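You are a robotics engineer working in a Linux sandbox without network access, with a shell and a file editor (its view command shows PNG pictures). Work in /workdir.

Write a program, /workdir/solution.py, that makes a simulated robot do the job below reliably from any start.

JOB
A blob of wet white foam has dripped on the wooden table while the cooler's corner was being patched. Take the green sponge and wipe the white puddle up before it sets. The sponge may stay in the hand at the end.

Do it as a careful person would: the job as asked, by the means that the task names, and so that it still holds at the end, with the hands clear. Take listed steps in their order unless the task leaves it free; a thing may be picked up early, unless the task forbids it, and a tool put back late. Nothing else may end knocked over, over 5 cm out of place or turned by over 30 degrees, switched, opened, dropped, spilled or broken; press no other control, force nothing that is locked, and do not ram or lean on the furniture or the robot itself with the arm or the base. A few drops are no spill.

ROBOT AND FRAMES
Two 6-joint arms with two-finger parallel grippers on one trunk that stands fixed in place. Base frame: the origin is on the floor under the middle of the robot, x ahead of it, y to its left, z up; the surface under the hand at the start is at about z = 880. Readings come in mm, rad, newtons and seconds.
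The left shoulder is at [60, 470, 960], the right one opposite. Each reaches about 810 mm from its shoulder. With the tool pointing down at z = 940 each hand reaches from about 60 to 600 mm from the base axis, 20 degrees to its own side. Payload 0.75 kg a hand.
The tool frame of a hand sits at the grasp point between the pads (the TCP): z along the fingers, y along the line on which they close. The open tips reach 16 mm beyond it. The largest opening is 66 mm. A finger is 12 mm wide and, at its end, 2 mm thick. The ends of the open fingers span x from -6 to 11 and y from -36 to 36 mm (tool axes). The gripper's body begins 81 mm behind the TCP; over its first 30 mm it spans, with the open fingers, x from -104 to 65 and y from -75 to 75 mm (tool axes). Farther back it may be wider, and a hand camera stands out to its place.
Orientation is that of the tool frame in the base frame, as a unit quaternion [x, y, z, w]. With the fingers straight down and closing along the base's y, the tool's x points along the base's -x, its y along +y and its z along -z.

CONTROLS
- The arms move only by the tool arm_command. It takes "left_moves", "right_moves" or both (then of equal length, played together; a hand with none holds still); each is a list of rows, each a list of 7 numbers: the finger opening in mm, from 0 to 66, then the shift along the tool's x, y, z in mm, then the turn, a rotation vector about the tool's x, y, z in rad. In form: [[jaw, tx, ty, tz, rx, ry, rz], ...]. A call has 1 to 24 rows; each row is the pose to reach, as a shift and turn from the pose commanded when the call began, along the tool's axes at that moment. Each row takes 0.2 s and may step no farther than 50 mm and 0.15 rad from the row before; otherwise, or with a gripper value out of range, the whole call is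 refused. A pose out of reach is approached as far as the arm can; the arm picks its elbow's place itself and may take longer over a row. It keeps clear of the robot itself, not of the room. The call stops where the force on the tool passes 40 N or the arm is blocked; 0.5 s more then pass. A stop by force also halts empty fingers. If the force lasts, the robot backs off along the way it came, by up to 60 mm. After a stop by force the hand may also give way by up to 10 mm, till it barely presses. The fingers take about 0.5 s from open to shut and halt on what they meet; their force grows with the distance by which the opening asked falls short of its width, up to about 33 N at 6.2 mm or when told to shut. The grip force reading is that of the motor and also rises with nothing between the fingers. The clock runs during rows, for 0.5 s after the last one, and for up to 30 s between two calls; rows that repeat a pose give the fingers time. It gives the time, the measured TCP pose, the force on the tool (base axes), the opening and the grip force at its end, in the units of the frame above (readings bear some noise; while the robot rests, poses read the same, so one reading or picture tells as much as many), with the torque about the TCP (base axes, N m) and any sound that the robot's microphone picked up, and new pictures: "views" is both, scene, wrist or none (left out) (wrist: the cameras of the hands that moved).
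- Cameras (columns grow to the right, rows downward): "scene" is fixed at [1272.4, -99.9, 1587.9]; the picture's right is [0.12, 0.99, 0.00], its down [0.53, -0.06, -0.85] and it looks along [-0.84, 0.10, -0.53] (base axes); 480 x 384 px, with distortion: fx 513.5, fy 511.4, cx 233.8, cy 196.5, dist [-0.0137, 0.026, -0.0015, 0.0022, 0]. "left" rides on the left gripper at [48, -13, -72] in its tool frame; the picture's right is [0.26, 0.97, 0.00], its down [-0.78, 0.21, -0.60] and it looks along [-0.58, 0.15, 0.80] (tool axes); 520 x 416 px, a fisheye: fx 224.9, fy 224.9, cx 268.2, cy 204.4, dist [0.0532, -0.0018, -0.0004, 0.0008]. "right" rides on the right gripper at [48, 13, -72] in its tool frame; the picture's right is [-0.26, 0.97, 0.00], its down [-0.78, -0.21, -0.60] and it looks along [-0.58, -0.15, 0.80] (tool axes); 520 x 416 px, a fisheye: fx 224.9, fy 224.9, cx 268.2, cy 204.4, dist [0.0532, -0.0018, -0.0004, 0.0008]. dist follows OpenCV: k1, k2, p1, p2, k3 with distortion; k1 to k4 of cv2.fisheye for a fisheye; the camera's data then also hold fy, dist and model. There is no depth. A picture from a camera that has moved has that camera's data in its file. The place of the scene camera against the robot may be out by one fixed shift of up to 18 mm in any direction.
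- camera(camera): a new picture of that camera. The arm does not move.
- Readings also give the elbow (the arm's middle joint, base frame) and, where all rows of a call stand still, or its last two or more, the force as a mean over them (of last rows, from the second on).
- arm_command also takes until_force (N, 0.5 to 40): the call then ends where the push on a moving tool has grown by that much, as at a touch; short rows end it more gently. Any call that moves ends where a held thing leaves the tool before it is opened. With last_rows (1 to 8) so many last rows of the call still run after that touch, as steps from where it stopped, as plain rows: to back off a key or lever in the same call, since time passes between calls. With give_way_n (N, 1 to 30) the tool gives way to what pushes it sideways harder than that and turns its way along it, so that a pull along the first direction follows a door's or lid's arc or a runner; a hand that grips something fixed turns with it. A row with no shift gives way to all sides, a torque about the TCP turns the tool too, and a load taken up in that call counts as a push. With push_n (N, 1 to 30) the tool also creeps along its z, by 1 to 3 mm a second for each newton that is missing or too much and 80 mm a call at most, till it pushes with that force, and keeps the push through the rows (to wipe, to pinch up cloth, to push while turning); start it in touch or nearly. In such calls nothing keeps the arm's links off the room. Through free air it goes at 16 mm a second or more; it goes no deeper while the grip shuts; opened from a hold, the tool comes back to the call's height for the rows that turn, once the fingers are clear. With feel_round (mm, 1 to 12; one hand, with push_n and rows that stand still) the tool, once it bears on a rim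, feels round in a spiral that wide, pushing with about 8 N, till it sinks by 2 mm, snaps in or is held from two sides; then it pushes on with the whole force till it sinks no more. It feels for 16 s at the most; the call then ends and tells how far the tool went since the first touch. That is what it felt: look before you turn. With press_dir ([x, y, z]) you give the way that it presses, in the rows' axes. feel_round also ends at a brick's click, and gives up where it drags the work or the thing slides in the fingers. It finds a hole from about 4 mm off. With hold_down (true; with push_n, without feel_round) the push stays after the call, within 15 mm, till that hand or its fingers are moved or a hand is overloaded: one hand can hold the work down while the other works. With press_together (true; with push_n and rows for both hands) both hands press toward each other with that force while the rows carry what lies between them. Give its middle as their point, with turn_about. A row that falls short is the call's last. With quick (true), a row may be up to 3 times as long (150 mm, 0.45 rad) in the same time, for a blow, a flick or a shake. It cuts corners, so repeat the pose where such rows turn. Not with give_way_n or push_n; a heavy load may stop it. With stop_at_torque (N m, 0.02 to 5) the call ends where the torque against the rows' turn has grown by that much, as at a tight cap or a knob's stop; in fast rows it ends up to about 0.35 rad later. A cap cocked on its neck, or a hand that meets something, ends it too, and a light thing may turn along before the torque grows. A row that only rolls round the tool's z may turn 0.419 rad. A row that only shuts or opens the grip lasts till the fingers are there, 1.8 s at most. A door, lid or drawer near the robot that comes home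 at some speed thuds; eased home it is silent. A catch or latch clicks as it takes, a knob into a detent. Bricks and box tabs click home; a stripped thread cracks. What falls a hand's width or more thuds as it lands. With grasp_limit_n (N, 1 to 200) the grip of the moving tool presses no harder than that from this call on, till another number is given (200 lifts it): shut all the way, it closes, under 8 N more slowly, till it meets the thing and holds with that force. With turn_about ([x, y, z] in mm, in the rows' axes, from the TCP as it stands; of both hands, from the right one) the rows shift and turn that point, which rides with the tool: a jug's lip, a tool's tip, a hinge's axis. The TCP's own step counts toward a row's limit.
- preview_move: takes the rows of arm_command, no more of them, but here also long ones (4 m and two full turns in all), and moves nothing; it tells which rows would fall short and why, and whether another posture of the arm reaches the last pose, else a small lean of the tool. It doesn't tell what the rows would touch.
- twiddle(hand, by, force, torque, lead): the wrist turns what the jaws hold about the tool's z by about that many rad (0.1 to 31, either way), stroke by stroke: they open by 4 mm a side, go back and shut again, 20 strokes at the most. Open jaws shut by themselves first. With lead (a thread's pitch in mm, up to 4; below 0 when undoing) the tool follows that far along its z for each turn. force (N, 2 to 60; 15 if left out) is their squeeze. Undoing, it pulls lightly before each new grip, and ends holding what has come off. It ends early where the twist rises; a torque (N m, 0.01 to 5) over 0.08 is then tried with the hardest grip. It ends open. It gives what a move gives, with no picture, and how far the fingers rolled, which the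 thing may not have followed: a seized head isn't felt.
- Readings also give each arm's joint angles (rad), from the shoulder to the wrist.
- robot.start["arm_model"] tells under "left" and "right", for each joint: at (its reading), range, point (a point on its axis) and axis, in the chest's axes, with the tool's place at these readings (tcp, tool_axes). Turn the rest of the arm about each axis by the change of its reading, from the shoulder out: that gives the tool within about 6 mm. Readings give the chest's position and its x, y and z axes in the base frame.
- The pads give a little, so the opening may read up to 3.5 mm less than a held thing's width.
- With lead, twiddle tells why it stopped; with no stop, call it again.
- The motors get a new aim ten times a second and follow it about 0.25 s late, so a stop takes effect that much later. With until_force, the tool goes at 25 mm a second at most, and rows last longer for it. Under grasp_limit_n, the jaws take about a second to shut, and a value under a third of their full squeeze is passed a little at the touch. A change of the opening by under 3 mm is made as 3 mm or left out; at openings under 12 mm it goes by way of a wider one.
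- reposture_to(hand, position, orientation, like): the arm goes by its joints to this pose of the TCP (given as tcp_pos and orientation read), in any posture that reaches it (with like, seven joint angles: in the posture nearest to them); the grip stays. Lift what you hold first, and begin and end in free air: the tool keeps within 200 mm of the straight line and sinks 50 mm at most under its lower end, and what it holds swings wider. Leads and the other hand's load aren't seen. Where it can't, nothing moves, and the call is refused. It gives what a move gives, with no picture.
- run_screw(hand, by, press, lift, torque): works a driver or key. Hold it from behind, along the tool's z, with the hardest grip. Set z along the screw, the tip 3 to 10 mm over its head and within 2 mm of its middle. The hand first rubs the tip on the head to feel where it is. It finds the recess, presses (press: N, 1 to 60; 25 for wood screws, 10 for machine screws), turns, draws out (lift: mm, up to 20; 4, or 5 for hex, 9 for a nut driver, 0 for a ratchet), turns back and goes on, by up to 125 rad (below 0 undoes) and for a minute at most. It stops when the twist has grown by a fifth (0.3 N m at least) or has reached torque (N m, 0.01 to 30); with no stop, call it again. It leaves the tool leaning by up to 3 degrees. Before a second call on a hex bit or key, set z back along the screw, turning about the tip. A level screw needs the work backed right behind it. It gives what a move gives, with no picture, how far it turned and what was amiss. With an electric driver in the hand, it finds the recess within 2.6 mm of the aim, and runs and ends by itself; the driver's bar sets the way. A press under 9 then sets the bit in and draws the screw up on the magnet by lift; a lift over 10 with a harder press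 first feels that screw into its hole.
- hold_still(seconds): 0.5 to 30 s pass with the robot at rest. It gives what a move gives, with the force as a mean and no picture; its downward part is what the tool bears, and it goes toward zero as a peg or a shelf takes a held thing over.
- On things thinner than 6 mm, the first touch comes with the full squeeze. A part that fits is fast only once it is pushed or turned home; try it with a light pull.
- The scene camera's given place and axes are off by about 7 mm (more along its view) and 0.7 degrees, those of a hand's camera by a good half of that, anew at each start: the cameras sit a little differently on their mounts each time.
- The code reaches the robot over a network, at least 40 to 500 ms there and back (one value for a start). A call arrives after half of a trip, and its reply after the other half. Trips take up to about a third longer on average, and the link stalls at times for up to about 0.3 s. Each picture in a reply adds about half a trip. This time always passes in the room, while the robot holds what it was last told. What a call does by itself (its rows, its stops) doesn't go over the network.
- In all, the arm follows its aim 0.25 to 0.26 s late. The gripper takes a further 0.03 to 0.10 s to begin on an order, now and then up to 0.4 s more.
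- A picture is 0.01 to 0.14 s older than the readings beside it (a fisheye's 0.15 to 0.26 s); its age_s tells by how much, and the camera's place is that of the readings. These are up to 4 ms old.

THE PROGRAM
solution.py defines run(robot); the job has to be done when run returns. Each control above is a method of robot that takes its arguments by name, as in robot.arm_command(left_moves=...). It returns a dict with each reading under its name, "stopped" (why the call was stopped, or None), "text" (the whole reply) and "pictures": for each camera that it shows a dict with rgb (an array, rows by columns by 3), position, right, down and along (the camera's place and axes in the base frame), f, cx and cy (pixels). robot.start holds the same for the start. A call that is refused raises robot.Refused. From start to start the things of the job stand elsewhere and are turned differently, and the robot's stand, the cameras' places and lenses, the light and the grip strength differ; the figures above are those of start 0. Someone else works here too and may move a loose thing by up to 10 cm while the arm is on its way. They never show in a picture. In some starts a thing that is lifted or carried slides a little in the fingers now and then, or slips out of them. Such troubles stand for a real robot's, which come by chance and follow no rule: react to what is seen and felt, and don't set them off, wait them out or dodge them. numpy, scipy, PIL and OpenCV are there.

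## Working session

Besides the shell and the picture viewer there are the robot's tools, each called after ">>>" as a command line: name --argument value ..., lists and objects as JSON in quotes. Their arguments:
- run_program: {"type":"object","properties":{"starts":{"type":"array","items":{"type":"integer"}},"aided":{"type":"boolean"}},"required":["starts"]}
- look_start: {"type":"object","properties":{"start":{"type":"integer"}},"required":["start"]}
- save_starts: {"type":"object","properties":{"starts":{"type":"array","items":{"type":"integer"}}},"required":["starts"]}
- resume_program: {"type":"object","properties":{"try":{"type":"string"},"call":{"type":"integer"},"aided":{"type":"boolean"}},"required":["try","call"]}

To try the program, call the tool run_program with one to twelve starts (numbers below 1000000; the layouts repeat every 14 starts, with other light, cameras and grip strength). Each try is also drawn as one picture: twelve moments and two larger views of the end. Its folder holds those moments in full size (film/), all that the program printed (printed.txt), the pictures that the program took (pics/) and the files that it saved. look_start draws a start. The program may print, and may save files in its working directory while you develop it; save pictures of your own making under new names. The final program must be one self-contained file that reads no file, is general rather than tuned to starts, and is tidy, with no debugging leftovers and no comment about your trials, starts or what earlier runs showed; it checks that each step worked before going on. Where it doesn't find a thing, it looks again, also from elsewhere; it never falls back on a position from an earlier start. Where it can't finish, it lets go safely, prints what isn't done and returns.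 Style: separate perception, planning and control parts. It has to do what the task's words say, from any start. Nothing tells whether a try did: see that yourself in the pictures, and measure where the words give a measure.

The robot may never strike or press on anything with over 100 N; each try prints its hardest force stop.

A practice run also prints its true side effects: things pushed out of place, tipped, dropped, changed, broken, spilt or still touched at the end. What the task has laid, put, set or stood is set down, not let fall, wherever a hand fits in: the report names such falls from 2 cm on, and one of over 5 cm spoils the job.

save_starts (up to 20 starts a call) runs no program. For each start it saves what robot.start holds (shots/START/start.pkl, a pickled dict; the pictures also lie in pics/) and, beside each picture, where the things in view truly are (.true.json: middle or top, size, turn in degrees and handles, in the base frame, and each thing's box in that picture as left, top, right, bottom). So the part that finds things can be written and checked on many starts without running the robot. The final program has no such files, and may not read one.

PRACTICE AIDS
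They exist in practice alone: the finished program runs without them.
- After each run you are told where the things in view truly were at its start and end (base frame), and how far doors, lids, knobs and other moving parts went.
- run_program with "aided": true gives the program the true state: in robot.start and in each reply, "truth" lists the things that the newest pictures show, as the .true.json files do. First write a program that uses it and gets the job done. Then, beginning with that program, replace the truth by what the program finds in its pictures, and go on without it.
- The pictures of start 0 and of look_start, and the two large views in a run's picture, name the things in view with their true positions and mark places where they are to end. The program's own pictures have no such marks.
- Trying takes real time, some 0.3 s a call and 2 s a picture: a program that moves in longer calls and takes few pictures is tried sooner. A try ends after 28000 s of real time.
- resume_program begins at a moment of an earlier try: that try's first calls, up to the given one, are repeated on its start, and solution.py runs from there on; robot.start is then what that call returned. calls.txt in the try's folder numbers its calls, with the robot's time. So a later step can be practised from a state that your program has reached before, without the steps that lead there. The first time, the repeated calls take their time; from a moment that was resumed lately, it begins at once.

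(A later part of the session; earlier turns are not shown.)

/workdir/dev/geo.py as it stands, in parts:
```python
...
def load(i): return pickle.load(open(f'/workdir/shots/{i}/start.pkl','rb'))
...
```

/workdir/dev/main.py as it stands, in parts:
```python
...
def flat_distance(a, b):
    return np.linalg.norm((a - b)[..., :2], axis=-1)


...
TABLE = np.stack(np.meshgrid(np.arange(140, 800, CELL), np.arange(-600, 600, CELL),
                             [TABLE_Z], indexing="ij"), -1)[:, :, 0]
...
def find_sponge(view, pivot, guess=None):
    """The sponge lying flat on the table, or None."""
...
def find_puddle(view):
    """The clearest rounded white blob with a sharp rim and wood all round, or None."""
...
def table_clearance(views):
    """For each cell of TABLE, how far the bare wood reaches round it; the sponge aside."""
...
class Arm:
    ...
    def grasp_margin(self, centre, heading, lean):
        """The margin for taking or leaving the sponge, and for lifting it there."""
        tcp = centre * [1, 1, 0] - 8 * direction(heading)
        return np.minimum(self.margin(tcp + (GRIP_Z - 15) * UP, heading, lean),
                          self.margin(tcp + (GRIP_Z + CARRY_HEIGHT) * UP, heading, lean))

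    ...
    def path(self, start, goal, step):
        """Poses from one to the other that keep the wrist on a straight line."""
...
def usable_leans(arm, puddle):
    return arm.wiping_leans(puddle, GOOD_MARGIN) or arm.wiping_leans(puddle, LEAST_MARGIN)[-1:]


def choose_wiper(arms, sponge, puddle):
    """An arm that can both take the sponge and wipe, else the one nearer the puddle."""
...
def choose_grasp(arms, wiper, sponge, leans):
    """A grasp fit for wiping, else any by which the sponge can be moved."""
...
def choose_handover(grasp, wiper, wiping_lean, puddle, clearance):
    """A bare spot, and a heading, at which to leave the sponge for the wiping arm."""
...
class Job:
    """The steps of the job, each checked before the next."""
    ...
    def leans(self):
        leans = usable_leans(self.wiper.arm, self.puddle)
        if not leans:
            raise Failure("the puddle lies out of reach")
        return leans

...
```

```bash
cd /workdir; sed -n 380,760p dev/main.py
```

```text
def find_leftovers(views, puddle):
    """The cells near the puddle that no view shows as clean wood.

    Foam is pale from every side, while a gleam on the table moves with the camera.
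    """
    near = flat_distance(TABLE, puddle.centre) < puddle.radius + 30
    pale, clean = np.zeros_like(near), np.zeros_like(near)
    for view in views:
        hue, saturation, value = view.table_colours()
        wood = is_wood(hue, saturation, value)
        usual = np.median(saturation[wood]) if wood.any() else 150
        greenish = (hue > 35) & (hue < 90) & (saturation > 35)
        foam = (saturation < 0.62 * usual) & (value > 110) & ~greenish
        pale |= foam & ~grown(value < 40, 4)
        clean |= wood & ~grown(foam, 8)
    unseen = ~(clean | grown(pale, 8)) & (flat_distance(TABLE, puddle.centre) < puddle.radius)
    return TABLE[(pale & ~clean & near) | ndimage.binary_opening(unseen, iterations=4)]


# ------------------------------------------------------------------ planning

WIPING_LEANS = np.radians([30, 35, 40])
STEEPEST_LEAN = np.radians(45)
PORTER_LEANS = np.radians([20, 30, 10, 40])     # for merely moving the sponge
GOOD_MARGIN, LEAST_MARGIN = 28.0, 12.0          # within the arm's reach

GRIP_Z = TABLE_Z + 24.0                     # the TCP's height while the held sponge lies on the table
CARRY_HEIGHT, HOVER_HEIGHT = 58.0, 90.0     # above GRIP_Z
CLEAR_Z = TABLE_Z + 52.0                    # a fingertip this high is off the lying sponge
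GRIP_ALONG, GRIP_DEPTH = -1.0, 21.0         # the fingertips' place from the middle of the sponge's top
ENTRY_ROLL = 0.27                           # of the hand, while its first finger goes down
HOVERS = ((35, 90), (40, 95), (60, 115), (20, 105))     # viewpoints behind and above the sponge

LANE, STROKE = 18.0, 54.0                   # the lanes' spacing, and half a stroke's length
INSPECTION_SPOTS = ((-50, 135), (-5, -135), (-35, -105), (-15, 120))    # ahead of and beside the puddle
SPECK_AREA = 30.0                           # less pale table than this counts as clean, mm^2


class Arm:
    """The reach of one arm."""

    def __init__(self, start, side):
        model = start["arm_model"][side]
        shoulder, elbow, wrist = np.array(model["point"])[[1, 3, 5]]
        self.side = side
        self.shoulder = start["chest position"] + shoulder @ np.array(start["chest axes"])
        self.upper_arm = np.linalg.norm(elbow - shoulder)
        self.forearm = np.linalg.norm(wrist - elbow)
        self.hand = np.linalg.norm(model["tcp"] - wrist)

    def bearing(self, points):
        offset = points - self.shoulder
        return np.arctan2(offset[..., 1], offset[..., 0])

    def margin(self, tcp, heading, lean):
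        """About how many mm a pose lies within the arm's easy reach."""
        fingers = direction(heading) * np.sin(lean) - UP * np.cos(lean)
        wrist = tcp - self.hand * fingers
        span = np.linalg.norm(wrist - self.shoulder, axis=-1)
        cosine = (self.forearm ** 2 + span ** 2 - self.upper_arm ** 2) / (2 * self.forearm * span)
        slope = np.arcsin((wrist - self.shoulder)[..., 2] / span) - np.arccos(cosine.clip(-1, 1))
        twist = wrap(heading - self.bearing(wrist))
        bend = np.arccos(np.cos(slope) * np.sin(lean) * np.cos(twist) - np.sin(slope) * np.cos(lean))
        return np.min([self.upper_arm + self.forearm - span, span - 220,
                       200 * (bend - 0.25), 100 * (2.2 - np.abs(twist))], axis=0)

    def grasp_margin(self, centre, heading, lean):
        """The margin for taking or leaving the sponge, and for lifting it there."""
        tcp = centre * [1, 1, 0] - 8 * direction(heading)
        return np.minimum(self.margin(tcp + (GRIP_Z - 15) * UP, heading, lean),
                          self.margin(tcp + (GRIP_Z + CARRY_HEIGHT) * UP, heading, lean))

    def wiping_leans(self, puddle, needed):
        """The leans at which the arm can wipe the whole puddle, the least first."""
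        heading = self.bearing(puddle.centre)
        tcps = (puddle.centre * [1, 1, 0] + np.outer([LANE - 6, -8], direction(heading))
                + np.outer([GRIP_Z - 15, GRIP_Z + CARRY_HEIGHT], UP))
        leans = WIPING_LEANS if needed >= GOOD_MARGIN else [*WIPING_LEANS, STEEPEST_LEAN]
        return [lean for lean in leans if self.margin(tcps, heading, lean).min() >= needed]

    def path(self, start, goal, step):
        """Poses from one to the other that keep the wrist on a straight line."""
        wrists, angles = [], []
        for pose in (start, goal):
            heading, roll, pitch = pose.rot.as_euler("ZXY")
            bearing = self.bearing(pose.pos)
            angles.append([bearing + wrap(heading - bearing), roll, pitch % (2 * np.pi)])
            wrists.append(pose.pos - pose.rot.apply(self.hand * UP))
        count = max(1, int(np.linalg.norm(goal.pos - start.pos) / step))
        while True:
            turns = Rotation.from_euler("ZXY", np.linspace(*angles, count + 1))
            places = np.linspace(*wrists, count + 1) + turns.apply(self.hand * UP)
            if (np.linalg.norm(np.diff(places, axis=0), axis=1).max() <= step
                    and (turns[1:] * turns[:-1].inv()).magnitude().max() <= 0.13):
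                return [Pose(places[k], turns[k]) for k in range(1, count + 1)]
            count += 1

    def rest_pose(self):
        return Pose(self.shoulder + [240, -0.08 * self.shoulder[1], 120], tool_rotation(0, 0))

    def lookouts(self):
        """High poses from which the hand's camera sees the table in front of the arm."""
        inward = -np.sign(self.shoulder[1])
        for turn, radius, lean in ((0.85, 420, 0.3), (0.5, 420, 0.3), (1.15, 450, 0.2),
                                   (0.85, 520, 0.35), (0.0, 340, 0.1)):
            yield Pose(self.shoulder + radius * direction(inward * turn) + 110 * UP,
                       tool_rotation(inward * turn, lean))


@dataclass
class Grasp:
    arm: Arm
    heading: float
    lean: float

    def near_side(self, sponge):
        """1 if the arm's shoulder lies to the left of the hand, else -1."""
        left = direction(self.heading + np.pi / 2)
        return np.copysign(1.0, (self.arm.shoulder - sponge.centre) @ left)

    def still_suits(self, expected, seen):
        """Whether the grasp, planned for the sponge as expected, holds for it as seen."""
        planned = self.arm.grasp_margin(expected.centre, self.heading, self.lean)
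        actual = self.arm.grasp_margin(seen.centre, seen.yaw, self.lean)
        return (flat_distance(seen.centre, expected.centre) < 55 and abs(seen.yaw - self.heading) < 0.3
                and actual >= min(planned, GOOD_MARGIN) - 4)


def find_grasp(arms, sponge, leans, needed):
    """A grasp along the sponge at the first of the leans that has the margin, or None."""
    for lean in leans:
        grasps = [Grasp(arm, sponge.yaw + turn, lean) for arm in arms for turn in (0, np.pi)]
        margins = [g.arm.grasp_margin(sponge.centre, g.heading, lean) for g in grasps]
        if max(margins) >= needed:
            return grasps[np.argmax(margins)]
    return None


def usable_leans(arm, puddle):
    return arm.wiping_leans(puddle, GOOD_MARGIN) or arm.wiping_leans(puddle, LEAST_MARGIN)[-1:]


def choose_wiper(arms, sponge, puddle):
    """An arm that can both take the sponge and wipe, else the one nearer the puddle."""
    arms = sorted(arms, key=lambda arm: flat_distance(arm.shoulder, puddle.centre))
    for arm in arms:
        if find_grasp([arm], sponge, arm.wiping_leans(puddle, GOOD_MARGIN), GOOD_MARGIN):
            return arm
    return arms[0]


def choose_grasp(arms, wiper, sponge, leans):
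    """A grasp fit for wiping, else any by which the sponge can be moved."""
    for needed in (GOOD_MARGIN, LEAST_MARGIN):
        grasp = (find_grasp([wiper], sponge, leans, needed)
                 or find_grasp(arms, sponge, PORTER_LEANS, needed))
        if grasp:
            return grasp
    raise Failure("the sponge lies out of reach")


def choose_handover(grasp, wiper, wiping_lean, puddle, clearance):
    """A bare spot, and a heading, at which to leave the sponge for the wiping arm."""
    spots, room = TABLE[::5, ::5].reshape(-1, 3), clearance[::5, ::5].ravel()
    room = np.minimum(room, flat_distance(spots, puddle.centre) - puddle.radius)
    spots, room = spots[room > 60], room[room > 60]
    options = []
    for heading in np.radians(np.arange(-180.0, 180, 10)) if len(spots) else ():
        taking = np.maximum(wiper.grasp_margin(spots, heading, wiping_lean),
                            wiper.grasp_margin(spots, heading + np.pi, wiping_lean))
        margin = np.minimum(taking, grasp.arm.grasp_margin(spots, heading, grasp.lean))
        score = (np.minimum(np.minimum(margin - GOOD_MARGIN, room - 70), 50)
                 - 0.02 * flat_distance(spots, puddle.centre) - 2 * abs(wrap(heading - grasp.heading)))
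        best = score.argmax()
        if margin[best] >= GOOD_MARGIN:
            options.append((score[best], spots[best], heading))
    if not options:
        raise Failure("there is no bare spot at which to hand the sponge over")
    return max(options, key=lambda option: option[0])[1:]


def wiping_strokes(centre, heading):
    """The ends of strokes across the heading, in three overlapping lanes."""
    lanes = (0, 0, 1, 1, -1, -1, 0, 0, 1, 1, -1, -1)
    frame = yawed(heading)
    for number, lane in enumerate(lanes):
        half = (STROKE - 8 * abs(lane)) * (-1) ** number
        yield [centre + frame.apply([lane * LANE, end, 0]) for end in (-half, half)]


# ------------------------------------------------------------------- control

class Hand:
    """Moves one hand and keeps what is known of it."""

    def __init__(self, robot, side):
        self.robot, self.side = robot, side
        self.arm = Arm(robot.start, side)
        self.reply = robot.start
        self.aim = self.pose        # the pose last commanded
        self.jaw = JAW_OPEN
        self.eyes = []              # where the camera was found to sit, tool frame
        self.grasp = None           # how the sponge is held
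        self.load = None            # the middle of the held sponge, tool frame

    @property
    def pose(self):
        return Pose(np.array(self.reply[f"{self.side}_tcp_pos"], float),
                    Rotation.from_quat(self.reply[f"{self.side}_orientation"]))

    @property
    def lag(self):
        """How far the hand stays above its aim."""
        return self.pose.pos[2] - self.aim.pos[2]

    @property
    def lowest_tip(self):
        pose = self.pose
        return pose.pos[2] + min(pose.rot.apply(fingertip(side))[2] for side in (1, -1))

    @property
    def opening(self):
        return self.reply[f"{self.side}_opening"]

    @property
    def squeezing(self):
        return self.reply[f"{self.side}_grip_force"] > 2.0

    def follow(self, poses, look=False):
        """Pass through the poses; tells whether the hand got through.

        A soft load can set off the stop for a lost one. As long as the fingers
        still squeeze something, the move is taken up again.
        """
        poses = poses + poses[-1:] * look
        false_alarms = 0
        while poses:
            part, back = poses[:24], self.aim.rot.inv()
            rows = [[self.jaw, *back.apply(pose.pos - self.aim.pos).tolist(),
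                     *(back * pose.rot).as_rotvec().tolist()] for pose in part]
            options = {"views": "wrist"} if look and len(poses) <= 24 else {}
            self.reply = self.robot.arm_command(**{f"{self.side}_moves": rows}, **options)
            if not self.reply["stopped"] and not any("out of reach" in key for key in self.reply):
                self.aim, poses = part[-1], poses[24:]
                continue
            self.aim = self.pose
            alarm = re.search(r"row (\d+).*held thing left", self.reply["stopped"] or "")
            false_alarms += 1
            if not (alarm and self.squeezing) or false_alarms > 8:
                return False
            poses = poses[min(int(alarm[1]), len(part)) - 1:]
            poses = self.arm.path(self.aim, poses[0], 25.0) + poses[1:]
        return True

    def try_move(self, goal, step=35.0, look=False):
        return self.follow(self.arm.path(self.aim, goal, step), look)

    def pass_through(self, poses, look=False):
        through = self.follow(poses, look)
        self.check_grip()
        if not through:
            reason = self.reply["stopped"] or "out of reach"
            raise Setback(f"the {self.side} hand was stopped: {reason}")

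    def move(self, goal, step=35.0, look=False):
        self.pass_through(self.arm.path(self.aim, goal, step), look)

    def check_grip(self):
        """The grip force dips when the sponge shifts, so a low one is read again at rest."""
        if self.grasp and not self.squeezing:
            self.follow([self.aim] * 2, look=bool(self.reply["pictures"]))
            if not self.squeezing:
                raise Setback("the sponge has left the fingers")

    def set_jaw(self, opening):
        self.jaw = opening
        self.follow([self.aim] * 3)

    def open_jaw(self):
        """Open all the way, in two steps so that the sponge swells gently."""
        for _ in range(3):
            if self.opening < JAW_OPEN - 1.2:
                self.set_jaw(56.0)
                self.set_jaw(JAW_OPEN)
        if self.opening < JAW_OPEN - 1.2:
            raise Failure(f"the {self.side} fingers do not open")

    def tool_view(self):
        """The newest picture, with its camera in the tool frame."""
        pose = self.pose
        back = pose.rot.inv()
        view = View.of(self.reply["pictures"][self.side]).placed(Pose(-back.apply(pose.pos), back))
        if len(self.eyes) < 3 and self.opening > JAW_OPEN - 0.5:
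            eye = locate_eye(view)
            if eye is not None:
                self.eyes.append(eye)
        if self.eyes:
            view.eye = np.median(self.eyes, axis=0)
        return replace(view, clear=clear_pixels(view))

    def view(self, tilt=(0.0, 0.0)):
        pose = self.pose
        return self.tool_view().placed(Pose(pose.pos, tilt_rotation(tilt) * pose.rot))

    def sight_sponge(self, guess=None):
        return find_sponge(self.view(), self.pose.pos, guess)

    def offset(self, point, sponge):
        """Where a point of the hand is from the middle of the sponge's top, in the sponge's axes."""
        pose = self.pose
        point = pose.pos + (tilt_rotation(sponge.tilt) * pose.rot).apply(point)
        return yawed(-sponge.yaw).apply(point - sponge.centre) - SPONGE_SIZE[2] / 2 * UP

    def finger_place(self, sponge, side):
        """How far a fingertip is along, outside and above the sponge's top edge on its side."""
        return self.offset(fingertip(side), sponge) * [1, side, 1] - [0, SPONGE_SIZE[1] / 2, 0]

    def finger_goal(self, sponge, grasp, side, gap, height, roll):
        """The aim that puts one fingertip by that side's top edge, rolled lower than the other."""
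        wanted = (Rotation.from_rotvec(-side * roll * direction(sponge.yaw))
                  * tool_rotation(sponge.yaw, grasp.lean))
        rot = wanted * (tilt_rotation(sponge.tilt) * self.pose.rot).inv() * self.aim.rot
        shift = ([GRIP_ALONG, gap, height] - self.finger_place(sponge, side)) * [1, side, 1]
        tip = self.aim.pos + self.aim.rot.apply(fingertip(side)) + yawed(sponge.yaw).apply(shift)
        return Pose(tip - rot.apply(fingertip(side)), rot)

    def green_share(self, points):
        """How many of these points of the tool frame show green in the newest picture."""
        view = self.tool_view()
        return sample(is_green(view.rgb).astype(float), view.project(points)).mean()

    def shows_load(self):
        """Whether the newest picture shows the sponge between the fingers."""
        return self.green_share(FINGERTIPS + np.mgrid[0:1, -10:11:4, -6:7:3].reshape(3, -1).T) > 0.6

    def clear_of(self, sponge):
        """Whether the newest picture shows both fingertips off the sponge, fitted or not."""
        if sponge:
            return min(self.finger_place(sponge, side)[2] for side in (1, -1)) > 6.0
        beyond = np.mgrid[-4:5:2, -4:5:2, 2:7:2].reshape(3, -1).T
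        return max(self.green_share(fingertip(side) + beyond) for side in (1, -1)) < 0.15

    def load_place(self):
        """Where the sponge is, or last was, by the way it was gripped."""
        pose = self.pose
        closing = pose.rot.apply([0, 1, 0])
        yaw = np.arctan2(-closing[0], closing[1])
        return Sponge(pose.pos + pose.rot.apply(self.load), yaw, np.zeros(2))

    def over(self, spot, rot, z):
        """The pose at that height which puts the held sponge over a spot."""
        return Pose(spot - rot.apply(self.load), rot).at_height(z)

    def press_down(self, squeeze):
        """Lower the held sponge until the table keeps the hand that many mm above its aim.

        The arm trails its aim in free air, too, so that lag is measured on the way.
        The higher the hand still is, the more it takes to count as a touch.
        """
        self.move(self.aim.at_height(GRIP_Z + 14), step=15.0)
        free_lag = self.lag
        while self.lag - free_lag < squeeze + max(0.0, self.pose.pos[2] - GRIP_Z - 4):
            if self.aim.pos[2] < GRIP_Z - 55:
                raise Setback("the sponge does not meet the table")
            before, drop = self.lag, max(7.0, self.pose.pos[2] - GRIP_Z - 6)
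            self.move(self.aim.shifted(-drop * UP), step=10.0)
            if self.lag - before < 1.5 and self.pose.pos[2] > GRIP_Z - 2:
                free_lag = self.lag

    def rise(self, height):
        self.try_move(self.aim.at_height(max(self.aim.pos[2], GRIP_Z + height)), step=18.0)

    def withdraw(self, sponge):
        """Open the fingers and rise without the sponge; gives it as it is last seen.

        The open fingers barely clear it, so the hand stops low to see whether it
        clings to them. If so, it is set down again, squeezed and let go anew.
        """
        self.grasp = None
        down = min(self.pose.pos[2] - 6.0, GRIP_Z)
        for attempt in range(10):
```

```bash
cd /workdir; sed -n 760,1100p dev/main.py; cat dev/t9.py
```

```text
        for attempt in range(10):
            self.open_jaw()
            for _ in range(3):
                missing = CLEAR_Z + 2.0 * attempt - self.lowest_tip
                if missing > 5.0:
                    self.try_move(self.aim.shifted(missing * UP), step=10.0)
            self.follow([self.aim], look=True)
            seen = self.sight_sponge(sponge) or self.sight_sponge()
            if self.clear_of(seen):
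                self.rise(HOVER_HEIGHT)
                return seen or sponge
            self.try_move(self.aim.at_height(down), step=12.0)
            self.set_jaw((52.0, 40.0)[attempt % 2])
        raise Failure("the sponge clings to a finger")

    def put_down(self):
        self.press_down(2.0)
        return self.withdraw(self.load_place())


class Job:
    """The steps of the job, each checked before the next."""

    def __init__(self, robot):
        self.robot = robot
        self.hands = {side: Hand(robot, side) for side in ("left", "right")}
        self.arms = [hand.arm for hand in self.hands.values()]
        self.overview = [View.of(robot.start["pictures"]["scene"]),
                         *(hand.view() for hand in self.hands.values())]
        self.sponge = self.puddle = None
        self.wiper = None                   # the hand that is to wipe
        self.wiping_tilt = np.zeros(2)      # how far it leans from its readings over the puddle
        self.target = None                  # the middle of the next round of strokes
        self.rounds = 0
        self.hovers = itertools.cycle(HOVERS)

    def do(self):
        self.sponge = self.search("sponge", lambda view: find_sponge(view, view.eye), self.overview)
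        self.puddle = self.search("puddle", find_puddle, self.overview)
        for _ in range(16):
            try:
                if self.advance():
                    return
            except Setback as setback:
                print(f"Trying again: {setback}.")
                self.recover()
        raise Failure("there were too many setbacks")

    def advance(self):
        """Take the step that is due; tells whether the table is clean."""
        carrier = next((hand for hand in self.hands.values() if hand.grasp), None)
        if self.target is None:
            self.survey()
        elif carrier is None:
            self.pick_up()
        elif carrier is not self.wiper or carrier.grasp.lean not in self.leans:
            self.hand_over(carrier)
        else:
            return self.clean()
        return False

    @property
    def leans(self):
        leans = usable_leans(self.wiper.arm, self.puddle)
        if not leans:
            raise Failure("the puddle lies out of reach")
        return leans

    def make_room(self, hand):
        """Take the other hand out of the way."""
        for other in self.hands.values():
            rest = other.arm.rest_pose()
            if other is not hand and flat_distance(other.aim.pos, rest.pos) > 30:
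                other.move(rest, step=45.0)

    def search(self, name, find, views=()):
        """Find a thing in the given views, else in new ones from one place after another."""
        def all_views():
            yield from views
            yield View.of(self.robot.camera(camera="scene")["pictures"]["scene"])
            for hand in self.hands.values():
                self.make_room(hand)
                for pose in hand.arm.lookouts():
                    if hand.try_move(pose, look=True):
                        yield hand.view()
                yield View.of(self.robot.camera(camera="scene")["pictures"]["scene"])

        for view in all_views():
            found = find(view)
            if found:
                return found
        raise Failure(f"the {name} is nowhere to be seen")

    def survey(self):
        """Choose the wiping hand and measure the puddle with its camera."""
        self.wiper = self.hands[choose_wiper(self.arms, self.sponge, self.puddle).side]
        self.measure_puddle()
        if not self.wiper.arm.wiping_leans(self.puddle, GOOD_MARGIN):
            better = self.hands[choose_wiper(self.arms, self.sponge, self.puddle).side]
            if better is not self.wiper:
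                self.wiper = better
                self.measure_puddle()
        self.target = self.puddle.centre

    def measure_puddle(self):
        """Look at the puddle from far and near on one line of sight, in the wiping posture."""
        hand = self.wiper
        self.make_room(hand)
        heading, lean = hand.arm.bearing(self.puddle.centre), WIPING_LEANS[0]
        rot = tool_rotation(heading, lean)
        sight = tool_rotation(heading, lean + 0.21).apply(UP)
        goal = Pose(self.puddle.centre - 300 * sight - rot.apply([48, 0, -72]), rot)
        sightings = []
        for _ in range(2):
            hand.move(goal, look=True)
            view = hand.view()
            seen = find_puddle(view)
            if seen is None:
                self.puddle = self.search("puddle", find_puddle)
                raise Setback("the puddle is not where it seemed to be")
            sightings.append((hand.pose.pos, view.eye, seen.centre))
            goal = hand.aim.shifted(seen.centre - 150 * unit(seen.centre - view.eye) - view.eye)
        centre, self.wiping_tilt = intersect_sightings(sightings)
        self.puddle = replace(seen, centre=centre)

    def pick_up(self):
        """Grip the sponge across its width and lift it."""
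        grasp = self.approach()
        hand = self.hands[grasp.arm.side]
        self.straddle(hand, grasp)
        pose = hand.pose
        true_rot = tilt_rotation(self.sponge.tilt) * pose.rot
        hand.load = true_rot.inv().apply(self.sponge.centre - pose.pos)
        hand.set_jaw(JAW_GRIP)
        hand.grasp = grasp
        hand.check_grip()
        hand.move(hand.aim.at_height(pose.pos[2] + CARRY_HEIGHT), step=18.0, look=True)
        if not hand.shows_load():
            self.sponge = hand.put_down()
            raise Setback("the sponge is not well between the fingers")

    def approach(self):
        """Hover behind the sponge and look at it, until a grasp holds for what is seen."""
        for _ in range(4):
            grasp = choose_grasp(self.arms, self.wiper.arm, self.sponge, self.leans)
            hand = self.hands[grasp.arm.side]
            self.make_room(hand)
            behind, height = next(self.hovers)
            spot = self.sponge.centre - behind * direction(grasp.heading)
            spot -= 22 * direction(hand.arm.bearing(spot))
            hover = Pose(spot, tool_rotation(grasp.heading, grasp.lean)).at_height(GRIP_Z + height)
            hand.move(hover, look=True)
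            expected, seen = self.sponge, hand.sight_sponge()
            self.sponge = seen or self.search("sponge", lambda view: find_sponge(view, view.eye))
            if seen:
                seen.yaw = grasp.heading + wrap(2 * (seen.yaw - grasp.heading)) / 2
                if grasp.still_suits(expected, seen):
                    return replace(grasp, heading=seen.yaw)
        raise Setback("the sponge does not stay where it was seen")

    def straddle(self, hand, grasp):
        """Bring the open fingers down on both sides of the sponge, which they barely clear.

        The hand is rolled, so that one finger can be laid against the sponge first.
        That leaves all the play to the other finger as the hand rolls back.
        """
        side = grasp.near_side(self.sponge)

        def goal(gap, height, roll=ENTRY_ROLL):
            return hand.finger_goal(self.sponge, grasp, side, gap, height, roll)

        def go(*stages):
            poses = [hand.aim]
            for pose, step in stages:
                poses += hand.arm.path(poses[-1], pose, step)
            hand.pass_through(poses[1:], look=True)
            seen = hand.sight_sponge(self.sponge)
            if seen is None or flat_distance(seen.centre, self.sponge.centre) > 20:
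                raise Setback("the sponge has moved or tilted")
            self.sponge = seen
            return hand.finger_place(seen, side)[1:]

        for stage in ((22.0, 38.0), (17.0, 19.0), (8.0, 6.0)):
            gap, height = go((goal(*stage), 12.0))
        flat = self.sponge
        for _ in range(4):
            gap, height = go((goal(min(gap, 4.0), -3.0), 5.0), (goal(-1.0, -3.0), 5.0))
            if gap < 1.8:
                break
        if not (-2.5 < gap < 1.8 and height < 1.0):
            raise Setback("the first finger does not get to the sponge's side")
        height = np.clip(height, -7.0, -3.0)
        gap, height = go((goal(gap - 3.0, height, ENTRY_ROLL / 2), 1.5),
                         (goal(gap - 4.0, height - 4.0, 0.0), 2.0))
        if np.linalg.norm(self.sponge.tilt - flat.tilt) > 0.06 or abs(gap) > 3.0:
            raise Setback("a finger has caught on the sponge")
        for _ in range(3):
            hand.move(hand.aim.shifted(-(GRIP_DEPTH + height) * UP), step=8.0)
            height = hand.offset(FINGERTIPS, self.sponge)[2]
            if height < 2.5 - GRIP_DEPTH:
                return
        raise Setback("the fingers do not get down beside the sponge")

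    def hand_over(self, hand):
        """Set the sponge down where the wiping hand can take it."""
        spot, heading = choose_handover(hand.grasp, self.wiper.arm, self.leans[0], self.puddle,
                                        table_clearance(self.overview))
        rot = tilt_rotation(self.sponge.tilt).inv() * tool_rotation(heading, hand.grasp.lean)
        hand.move(hand.over(spot, rot, GRIP_Z + CARRY_HEIGHT), step=25.0)
        self.sponge = hand.put_down()

    def clean(self):
        """Wipe and look; tells whether the foam is gone, and else aims the next round at it."""
        self.wipe(self.target, 10.0 + 3.0 * self.rounds)
        leftover = self.inspect()
        if leftover is None:
            return True
        self.rounds += 1
        if self.rounds == 3:
            raise Failure("the table still looks pale where the puddle was")
        offset = leftover - self.puddle.centre
        self.target = self.puddle.centre + unit(offset) * min(np.linalg.norm(offset), 14.0)
        return False

    def wiping_rotation(self):
        heading = self.wiper.arm.bearing(self.puddle.centre)
        wanted = tool_rotation(heading, self.wiper.grasp.lean)
        return heading, tilt_rotation(self.wiping_tilt).inv() * wanted

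    def wipe(self, centre, squeeze):
        """Rub the sponge to and fro. The soft arm trails its aim, so each stroke aims farther."""
        hand = self.wiper
        heading, rot = self.wiping_rotation()
        strokes = list(wiping_strokes(centre, heading))
        hand.move(hand.over(strokes[0][0], rot, GRIP_Z + CARRY_HEIGHT), step=25.0)
        hand.press_down(squeeze)
        z, across = hand.aim.pos[2], direction(heading + np.pi / 2)
        leads = [10 * across, -10 * across]
        pitch, cut_short = 0.0, 0
        for number, ends in enumerate(strokes):
            sag = (rot * hand.pose.rot.inv()).as_rotvec() @ across
            pitch = np.clip(pitch + 0.5 * sag, -0.09, 0.09)
            turn = Rotation.from_rotvec(pitch * across) * rot
            start, end = (hand.over(spot, rot, z).pos for spot in ends)
            lead = leads[number % 2]
            first, last = Pose(start + lead, turn), Pose(end + lead, turn)
            poses = hand.arm.path(hand.aim, first, 14.0) + hand.arm.path(first, last, 14.0)
            through = hand.follow(poses)
            hand.check_grip()
            if through:
                lead += 0.7 * (end - hand.pose.pos) * [1, 1, 0]
                lead *= min(1.0, 28.0 / np.linalg.norm(lead))
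            else:
                cut_short += 1
                z += 3.0
                if cut_short > 3:
                    raise Setback("the strokes are stopped again and again")
        hand.move(hand.aim.at_height(GRIP_Z + CARRY_HEIGHT), step=18.0)

    def inspect(self):
        """Look past the sponge at the wiped spot; gives where foam is left, or None."""
        hand = self.wiper
        heading, rot = self.wiping_rotation()
        views = []
        outward = np.sign(hand.arm.shoulder[1])
        for ahead, aside in INSPECTION_SPOTS:
            spot = self.puddle.centre + yawed(heading).apply([ahead, outward * aside, 0])
            hand.move(hand.over(spot, rot, GRIP_Z + CARRY_HEIGHT), step=30.0, look=True)
            views.append(hand.view(self.wiping_tilt))
            if len(views) > 1:
                leftovers = find_leftovers(views, self.puddle)
                if len(leftovers) * CELL ** 2 < SPECK_AREA:
                    return None
        return leftovers.mean(0)

    def recover(self):
        """Get the hands clear of the table, and of the sponge unless it is gripped."""
        for hand in self.hands.values():
            if hand.grasp and hand.squeezing:
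                hand.rise(CARRY_HEIGHT)
            elif hand.grasp:
                self.sponge = hand.withdraw(hand.load_place())
            elif hand.lowest_tip < CLEAR_Z:
                self.sponge = hand.withdraw(self.sponge)

    def let_go(self):
        """Leave the sponge on the table and the hands above it."""
        try:
            for hand in self.hands.values():
                if hand.grasp and hand.squeezing:
                    hand.put_down()
            self.recover()
        except (Failure, Setback, self.robot.Refused) as trouble:
            print(f"The hands stay as they are: {trouble}.")


def run(robot):
    job = Job(robot)
    try:
        job.do()
        print("The puddle is wiped up; the sponge is still in the hand.")
    except (Failure, Setback, robot.Refused) as reason:
        job.let_go()
        print(f"Not done: the puddle is not known to be wiped up, because {reason}.")
import sys,pickle,numpy as np,cv2
sys.path.insert(0,'/workdir/dev'); import main as M
rows=[]
for s in sys.argv[1:]:
    st=pickle.load(open(f'/workdir/shots/{s}/start.pkl','rb'))
    class R: start=st
    j=M.Job(R); c=M.table_clearance(j.overview)
    ims=[cv2.cvtColor(np.moveaxis(v.table_colours(),0,-1).astype(np.uint8),cv2.COLOR_HSV2BGR) for v in j.overview]
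    ims.append(cv2.cvtColor((c*2).clip(0,255).astype(np.uint8),cv2.COLOR_GRAY2BGR)); ims[-1][c>60,0]=0; ims[-1][c==0]=(90,0,0)
    rows.append(np.hstack([im[::-1,::-1][:,110:490] for im in ims]))
    print(s,c.max())
cv2.imwrite('/workdir/pics/m.png',np.vstack(rows))
```

```bash
cd /workdir; python dev/t9.py 700002 2 3; ls shots; ls runs | tail -5
```

```text
700002 178.01123560045303
2 175.2826289168439
3 187.5419952970534
0
1
10
1000
1001
1002
1003
1004
1005
1006
1007
1008
1009
1010
1011
1012
1013
1014
1015
1016
1017
1018
11
12
13
14
15
16
17
18
19
2
20
21
22
23
24
25
26
27
28
29
3
30
31
32
33
34
35
36
37
38
39
4
5
6
7
700002
8
9
031_start630001
031_start700002
031_start70007
031_start770003
031_start840004
```

View /workdir/pics/m.png

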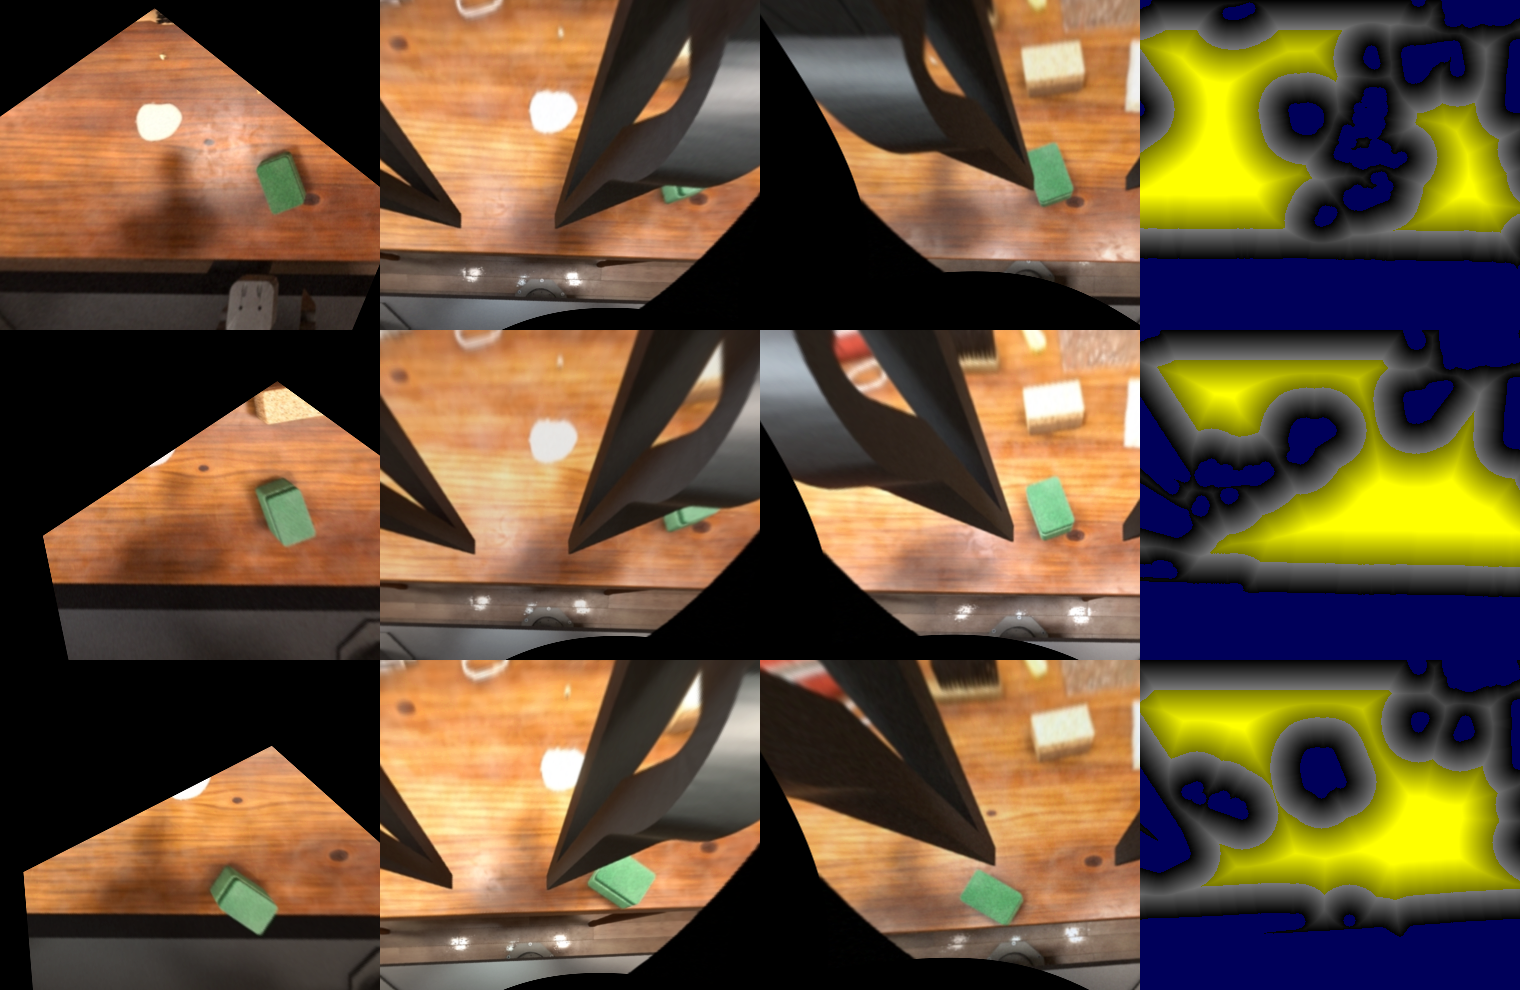

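View /workdir/shots/700002/pics/000_scene.png

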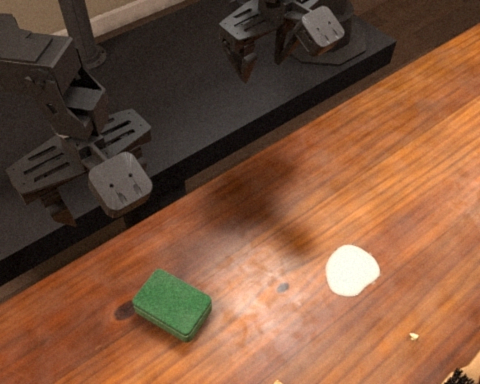

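```bash
cd /workdir; cat > dev/t10.py <<'EOF'
import sys,pickle,json,glob,os,numpy as np,cv2
sys.path.insert(0,'/workdir/dev'); import main as M
from scipy import ndimage
starts=sys.argv[1:] or sorted(os.listdir('/workdir/shots'),key=lambda s:(int(s)%14,int(s)))
ideal=ndimage.distance_transform_edt(np.pad((M.TABLE[...,0]>290)&(M.TABLE[...,0]<640),1))[1:-1,1:-1]*M.CELL
for s in starts:
    st=pickle.load(open(f'/workdir/shots/{s}/start.pkl','rb'))
    class R: start=st
    j=M.Job(R)
    sp=next(filter(None,(M.find_sponge(v,v.eye) for v in j.overview)),None)
    pu=next(filter(None,(M.find_puddle(v) for v in j.overview)),None)
    if not(sp and pu): print(s,'unseen'); continue
    w=M.choose_wiper(j.arms,sp,pu); leans=M.usable_leans(w,pu)
    g=M.choose_grasp(j.arms,w,sp,leans)
    if g.arm is w and g.lean in leans: continue
    out=[]
    for c in (M.table_clearance(j.overview),ideal):
        try:
            spot,h=M.choose_handover(g,w,leans[0],pu,c)
            t=max(w.grasp_margin(spot,h,leans[0]),w.grasp_margin(spot,h+np.pi,leans[0]))
            i=np.unravel_index(M.flat_distance(M.TABLE,spot).argmin(),c.shape)
            out.append(f'spot {spot[:2].round()} h {np.degrees(h):4.0f} take {t:4.0f} leave {g.arm.grasp_margin(spot,h,g.lean):4.0f} room {c[i]:4.0f} pud {M.flat_distance(spot,pu.centre)-pu.radius:4.0f}')
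        except M.Failure: out.append('none')
    print(int(s)%14,s,g.arm.side,'->',w.side,' | '.join(out))
EOF
python dev/t10.py
```

```text
0 0 right -> left spot [400. -30.] h  100 take   68 leave   64 room  106 pud  189 | spot [400. -20.] h   90 take   65 leave   66 room  110 pud  182
0 14 right -> left spot [390. -80.] h  -40 take   38 leave   49 room   81 pud  240 | spot [400. -20.] h   90 take   65 leave   66 room  110 pud  193
0 28 right -> left spot [420. -20.] h   90 take   53 leave   53 room   98 pud  157 | spot [400. -20.] h   90 take   65 leave   66 room  110 pud  174
1008 unseen
1 1 right -> left spot [430. -40.] h   90 take   58 leave   60 room   98 pud  152 | spot [410. -40.] h   90 take   71 leave   73 room  120 pud  170
1 15 right -> left spot [430. -40.] h   90 take   58 leave   60 room  102 pud  153 | spot [410. -40.] h   90 take   71 leave   73 room  120 pud  171
1 29 right -> left spot [430. -70.] h  100 take   64 leave   69 room  111 pud  167 | spot [410. -50.] h   90 take   76 leave   80 room  120 pud  174
1 1009 right -> left spot [400.  50.] h   60 take   72 leave   29 room   76 pud  159 | spot [410. -50.] h   90 take   76 leave   80 room  120 pud  173
2 2 right -> left spot [390. -40.] h   90 take   84 leave   86 room  120 pud  153 | spot [410. -40.] h   90 take   71 leave   73 room  120 pud  134
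2 16 right -> left spot [390. -20.] h   80 take   81 leave   80 room  134 pud  145 | spot [410. -40.] h   90 take   71 leave   73 room  120 pud  134
2 30 right -> left spot [400. -40.] h   90 take   77 leave   80 room  125 pud  146 | spot [410. -40.] h   90 take   71 leave   73 room  120 pud  137
2 1010 right -> left spot [390. -20.] h   90 take   71 leave   72 room  114 pud  132 | spot [400. -20.] h   90 take   65 leave   66 room  110 pud  123
2 700002 right -> left none | spot [400. -20.] h   90 take   65 leave   66 room  110 pud  133
3 3 right -> left spot [410. -50.] h   90 take   76 leave   80 room  120 pud  136 | spot [410. -50.] h   90 take   76 leave   80 room  120 pud  136
3 17 right -> right spot [ 500. -170.] h   70 take   81 leave   96 room  127 pud  129 | spot [ 520. -170.] h   70 take   88 leave   80 room  120 pud  124
3 31 right -> left spot [380. -40.] h   90 take   77 leave   93 room  118 pud  118 | spot [400. -70.] h  120 take   64 leave   67 room  110 pud  110
3 1011 right -> left spot [380. -30.] h   80 take   81 leave   93 room  114 pud  153 | spot [410. -40.] h   90 take   71 leave   73 room  120 pud  127
4 unseen
32 unseen
1012 unseen
5 5 right -> left spot [400. -20.] h  100 take   75 leave   79 room  113 pud  143 | spot [410.   0.] h   90 take   72 leave   73 room  120 pud  125
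5 19 right -> left spot [390. -30.] h   90 take   78 leave   79 room  122 pud  135 | spot [400. -30.] h   90 take   72 leave   73 room  110 pud  125
5 33 right -> left spot [390. -30.] h   90 take   78 leave   79 room  124 pud  132 | spot [400. -30.] h   90 take   72 leave   73 room  110 pud  123
5 1013 right -> left spot [390. -20.] h   90 take   72 leave   72 room  110 pud  138 | spot [400. -20.] h   90 take   65 leave   66 room  110 pud  129
21 unseen
1001 unseen
8 unseen
22 unseen
1002 unseen
9 unseen
37 unseen
24 unseen
11 11 right -> left spot [400. -20.] h  110 take   83 leave   80 room  126 pud  123 | spot [410. -20.] h  110 take   77 leave   72 room  120 pud  114
11 25 right -> left spot [400. -30.] h  110 take   75 leave   85 room  124 pud  118 | spot [400. -20.] h  100 take   76 leave  100 room  110 pud  113
11 39 right -> left spot [400. -20.] h  100 take   76 leave   79 room  121 pud  119 | spot [400.   0.] h   90 take   79 leave   79 room  110 pud  111
11 1005 right -> left spot [390. -30.] h  110 take   81 leave   93 room  118 pud  121 | spot [400. -30.] h  100 take   69 leave  106 room  110 pud  113
13 unseen
27 unseen
1007 unseen
```

```bash
cd /workdir; cat dev/hook.py; cat dev/x4.py; cat dev/ends.py; ls runs/031_start700002 runs/031_start700002/pics; cat runs/031_start700002/printed.txt; tail -3 runs/031_start*/calls.txt | cut -c1-150
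```

```text
# ---- development hook
import pickle as _pk, inspect as _ins, traceback as _tb
_LOG=[]; _TXT=[]
np.set_printoptions(precision=1,suppress=True,linewidth=200)
def _note(*a): _TXT.append(' '.join(str(x) for x in a))
class _Spy:
    def __init__(s,robot): s._r=robot
    def __getattr__(s,k): return getattr(s._r,k)
    def arm_command(s,**kw):
        r=s._r.arm_command(**kw); fr=_ins.stack(0); self=fr[1].frame.f_locals['self']; side=self.side; rows=kw[side+'_moves']
        aim=Pose(self.aim.pos+self.aim.rot.apply(rows[-1][1:4]),self.aim.rot*Rotation.from_rotvec(rows[-1][4:]))
        tag='/'.join(f.function for f in fr[2:8][::-1] if f.function not in('move','try_move','pass_through','run','_run','do','<module>','_run_code','_run_module_as_main','_w'))
        _LOG.append(dict({k:v for k,v in r.items() if k!='text'},tag=tag,side=side,aim=(aim.pos,aim.rot.as_quat()),eyes=list(self.eyes)))
        t=[x for x in r.get('truth',[]) if x['name']=='sponge']; p=np.array(r[side+'_tcp_pos']); q=Rotation.from_quat(r[side+'_orientation'])
        _note(len(_LOG),'%.1f'%r['time_s'],side[0],tag,'aim',aim.pos,'err',p-aim.pos,'rot',np.degrees((q*aim.rot.inv()).as_rotvec()),'F',np.array(r[side+'_wrist_force']),'jaw',r[side+'_opening'],r[side+'_grip_force'],'STOP %s'%r['stopped'][:70] if r['stopped'] else 'REACH' if any('out of reach' in k for k in r) else '',('T %s %s'%(t[0]['centre'],t[0]['top_z'])) if t else '')
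        return r
_ss=Hand.sight_sponge
def _s(self,guess=None):
    x=_ss(self,guess); _note('     sponge',None if x is None else (x.centre,'%.1f'%np.degrees(x.yaw),np.degrees(x.tilt),'%.2f'%x.misfit),'eyes',len(self.eyes))
    if x:
        y=yawed(-x.yaw).apply((tilt_rotation(x.tilt)*self.pose.rot).apply([0,1,0]))
        _note('     A',self.finger_place(x,1 if y[2]<0 else -1),'tw %.1f ro %.1f'%(np.degrees(-y[0]),np.degrees(y[2])))
    return x
Hand.sight_sponge=_s
_is=intersect_sightings
def intersect_sightings(s):
    x=_is(s); _note('     puddle',[k[2] for k in s],'->',x[0],np.degrees(x[1])); return x
_fl=find_leftovers
def find_leftovers(v,p):
    x=_fl(v,p); _note('     leftovers',len(x)*4,x.mean(0) if len(x) else '')
    ims=[cv2.cvtColor(np.moveaxis(w.table_colours(),0,-1).astype(np.uint8),cv2.COLOR_HSV2BGR) for w in v]
    i,j=int((p.centre[0]-140)/2),int((p.centre[1]+600)/2)
    for im in ims:
        cv2.circle(im,(j,i),int(p.radius/2+15),(255,0,0),1)
    for c in x: ims[-1][int((c[0]-140)/2),int((c[1]+600)/2)]=(255,0,255)
    cv2.imwrite('left_%03d.png'%len(_LOG),np.hstack([im[max(i-60,0):i+60,j-60:j+60][::-1,::-1] for im in ims]))
    return x
_run=run
def run(robot):
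    try: _run(_Spy(robot))
    except Exception: _note(_tb.format_exc()); raise
    finally:
        _pk.dump(_LOG,open('log.pkl','wb')); open('trace.txt','w').write('\n'.join(_TXT)+'\n')
        print('calls',len(_LOG),'t',_LOG[-1]['time_s'] if _LOG else 0)
_co=Hand.clear_of
def _c(self,s):
    x=_co(self,s); _note('     clear',x,_co(self,None)); return x
Hand.clear_of=_c


# ---- fault injection (development only): open the jaws once while carrying
import zlib as _z
class _Dropper:
    def __init__(s,robot,mode): s._r=robot; s.mode=mode; s.done=False; s.n=0
    def __getattr__(s,k): return getattr(s._r,k)
    def arm_command(s,**kw):
        f=[x.function for x in _ins.stack(0)]; key=[k for k in kw if k.endswith('_moves')][0]; rows=kw[key]
        at=None
        if not s.done and rows[0][0]==JAW_GRIP and 'set_jaw' not in f and 'press_down' not in f and 'check_grip' not in f:
            carry='wipe' in f and 'move' in f
            if s.mode==0 and carry: at=len(rows)//2
            if s.mode==1 and carry: at=len(rows)-1
            if s.mode==2 and 'pick_up' in f: at=len(rows)-2
            if s.mode==3 and (carry or 'hand_over' in f): at=len(rows)//2
            if s.mode==4 and 'wipe' in f and 'move' not in f:
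                s.n+=1
                if s.n==1: at=len(rows)*2//3
            if s.mode==5 and 'inspect' in f: at=len(rows)//2
        if at is not None:
            s.done=True
            hold=[[66.0]+rows[at][1:]]*4
            rest=rows[at:]; 
            kw[key]=(rows[:at]+hold+[[66.0]+r[1:] for r in rest]+[rows[-1]]*4)
            while len(kw[key])>24: kw[key].pop(at)
            _note('     DROP',s.mode)
        return s._r.arm_command(**kw)
_job_init=Job.survey
def _sv(self):
    _job_init(self)
    if not getattr(self,'_m',0):
        self._m=1; a=_RNG.uniform(0,6.28); self.sponge.centre=self.sponge.centre+100*direction(np.array(a)); self.sponge.yaw+=_RNG.uniform(-.5,.5)
Job.survey=_sv
def run(robot):
    global _RNG
    _RNG=np.random.default_rng(_z.crc32(str(robot.start['pictures']['scene']['position']).encode())); mode=int(_RNG.integers(6)); print('mode',mode)
    try: _run(_Spy(_Dropper(robot,mode)))
    except Exception: _note(_tb.format_exc()); raise
    finally:
        _pk.dump(_LOG,open('log.pkl','wb')); open('trace.txt','w').write('\n'.join(_TXT)+'\n')
import sys,glob,cv2,numpy as np
ims=[]
for b in sys.argv[1:]:
  for d in sorted(glob.glob('/workdir/runs/%s_*'%b),key=lambda d:int(d.split('start')[1])):
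    f=cv2.imread(d+'/film.png'); a=cv2.resize(f[0:200,35:285],(250,200)); e=cv2.resize(f[400:600,995:1245],(250,200))
    im=np.hstack([a,e]); cv2.putText(im,d.split('start')[-1],(5,18),0,0.6,(0,255,255),2); ims.append(im)
while len(ims)%3: ims.append(np.zeros_like(ims[0]))
cv2.imwrite('/workdir/pics/m.png',np.vstack([np.hstack(ims[i:i+3]) for i in range(0,len(ims),3)]))
runs/031_start700002:
calls.txt
film
film.png
pics
printed.txt
solution.py

runs/031_start700002/pics:
000_left.json
000_left.png
000_right.json
000_right.png
000_scene.json
000_scene.png
002_left.json
002_left.png
003_left.json
003_left.png
006_right.json
006_right.png
008_right.json
008_right.png
009_right.json
009_right.png
010_right.json
010_right.png
012_right.json
012_right.png
013_right.json
013_right.png
018_right.json
018_right.png
029_right.json
029_right.png
038_right.json
038_right.png
Not done: the puddle is not known to be wiped up, because there is no bare spot at which to hand the sponge over.tail: option used in invalid context -- 3
```

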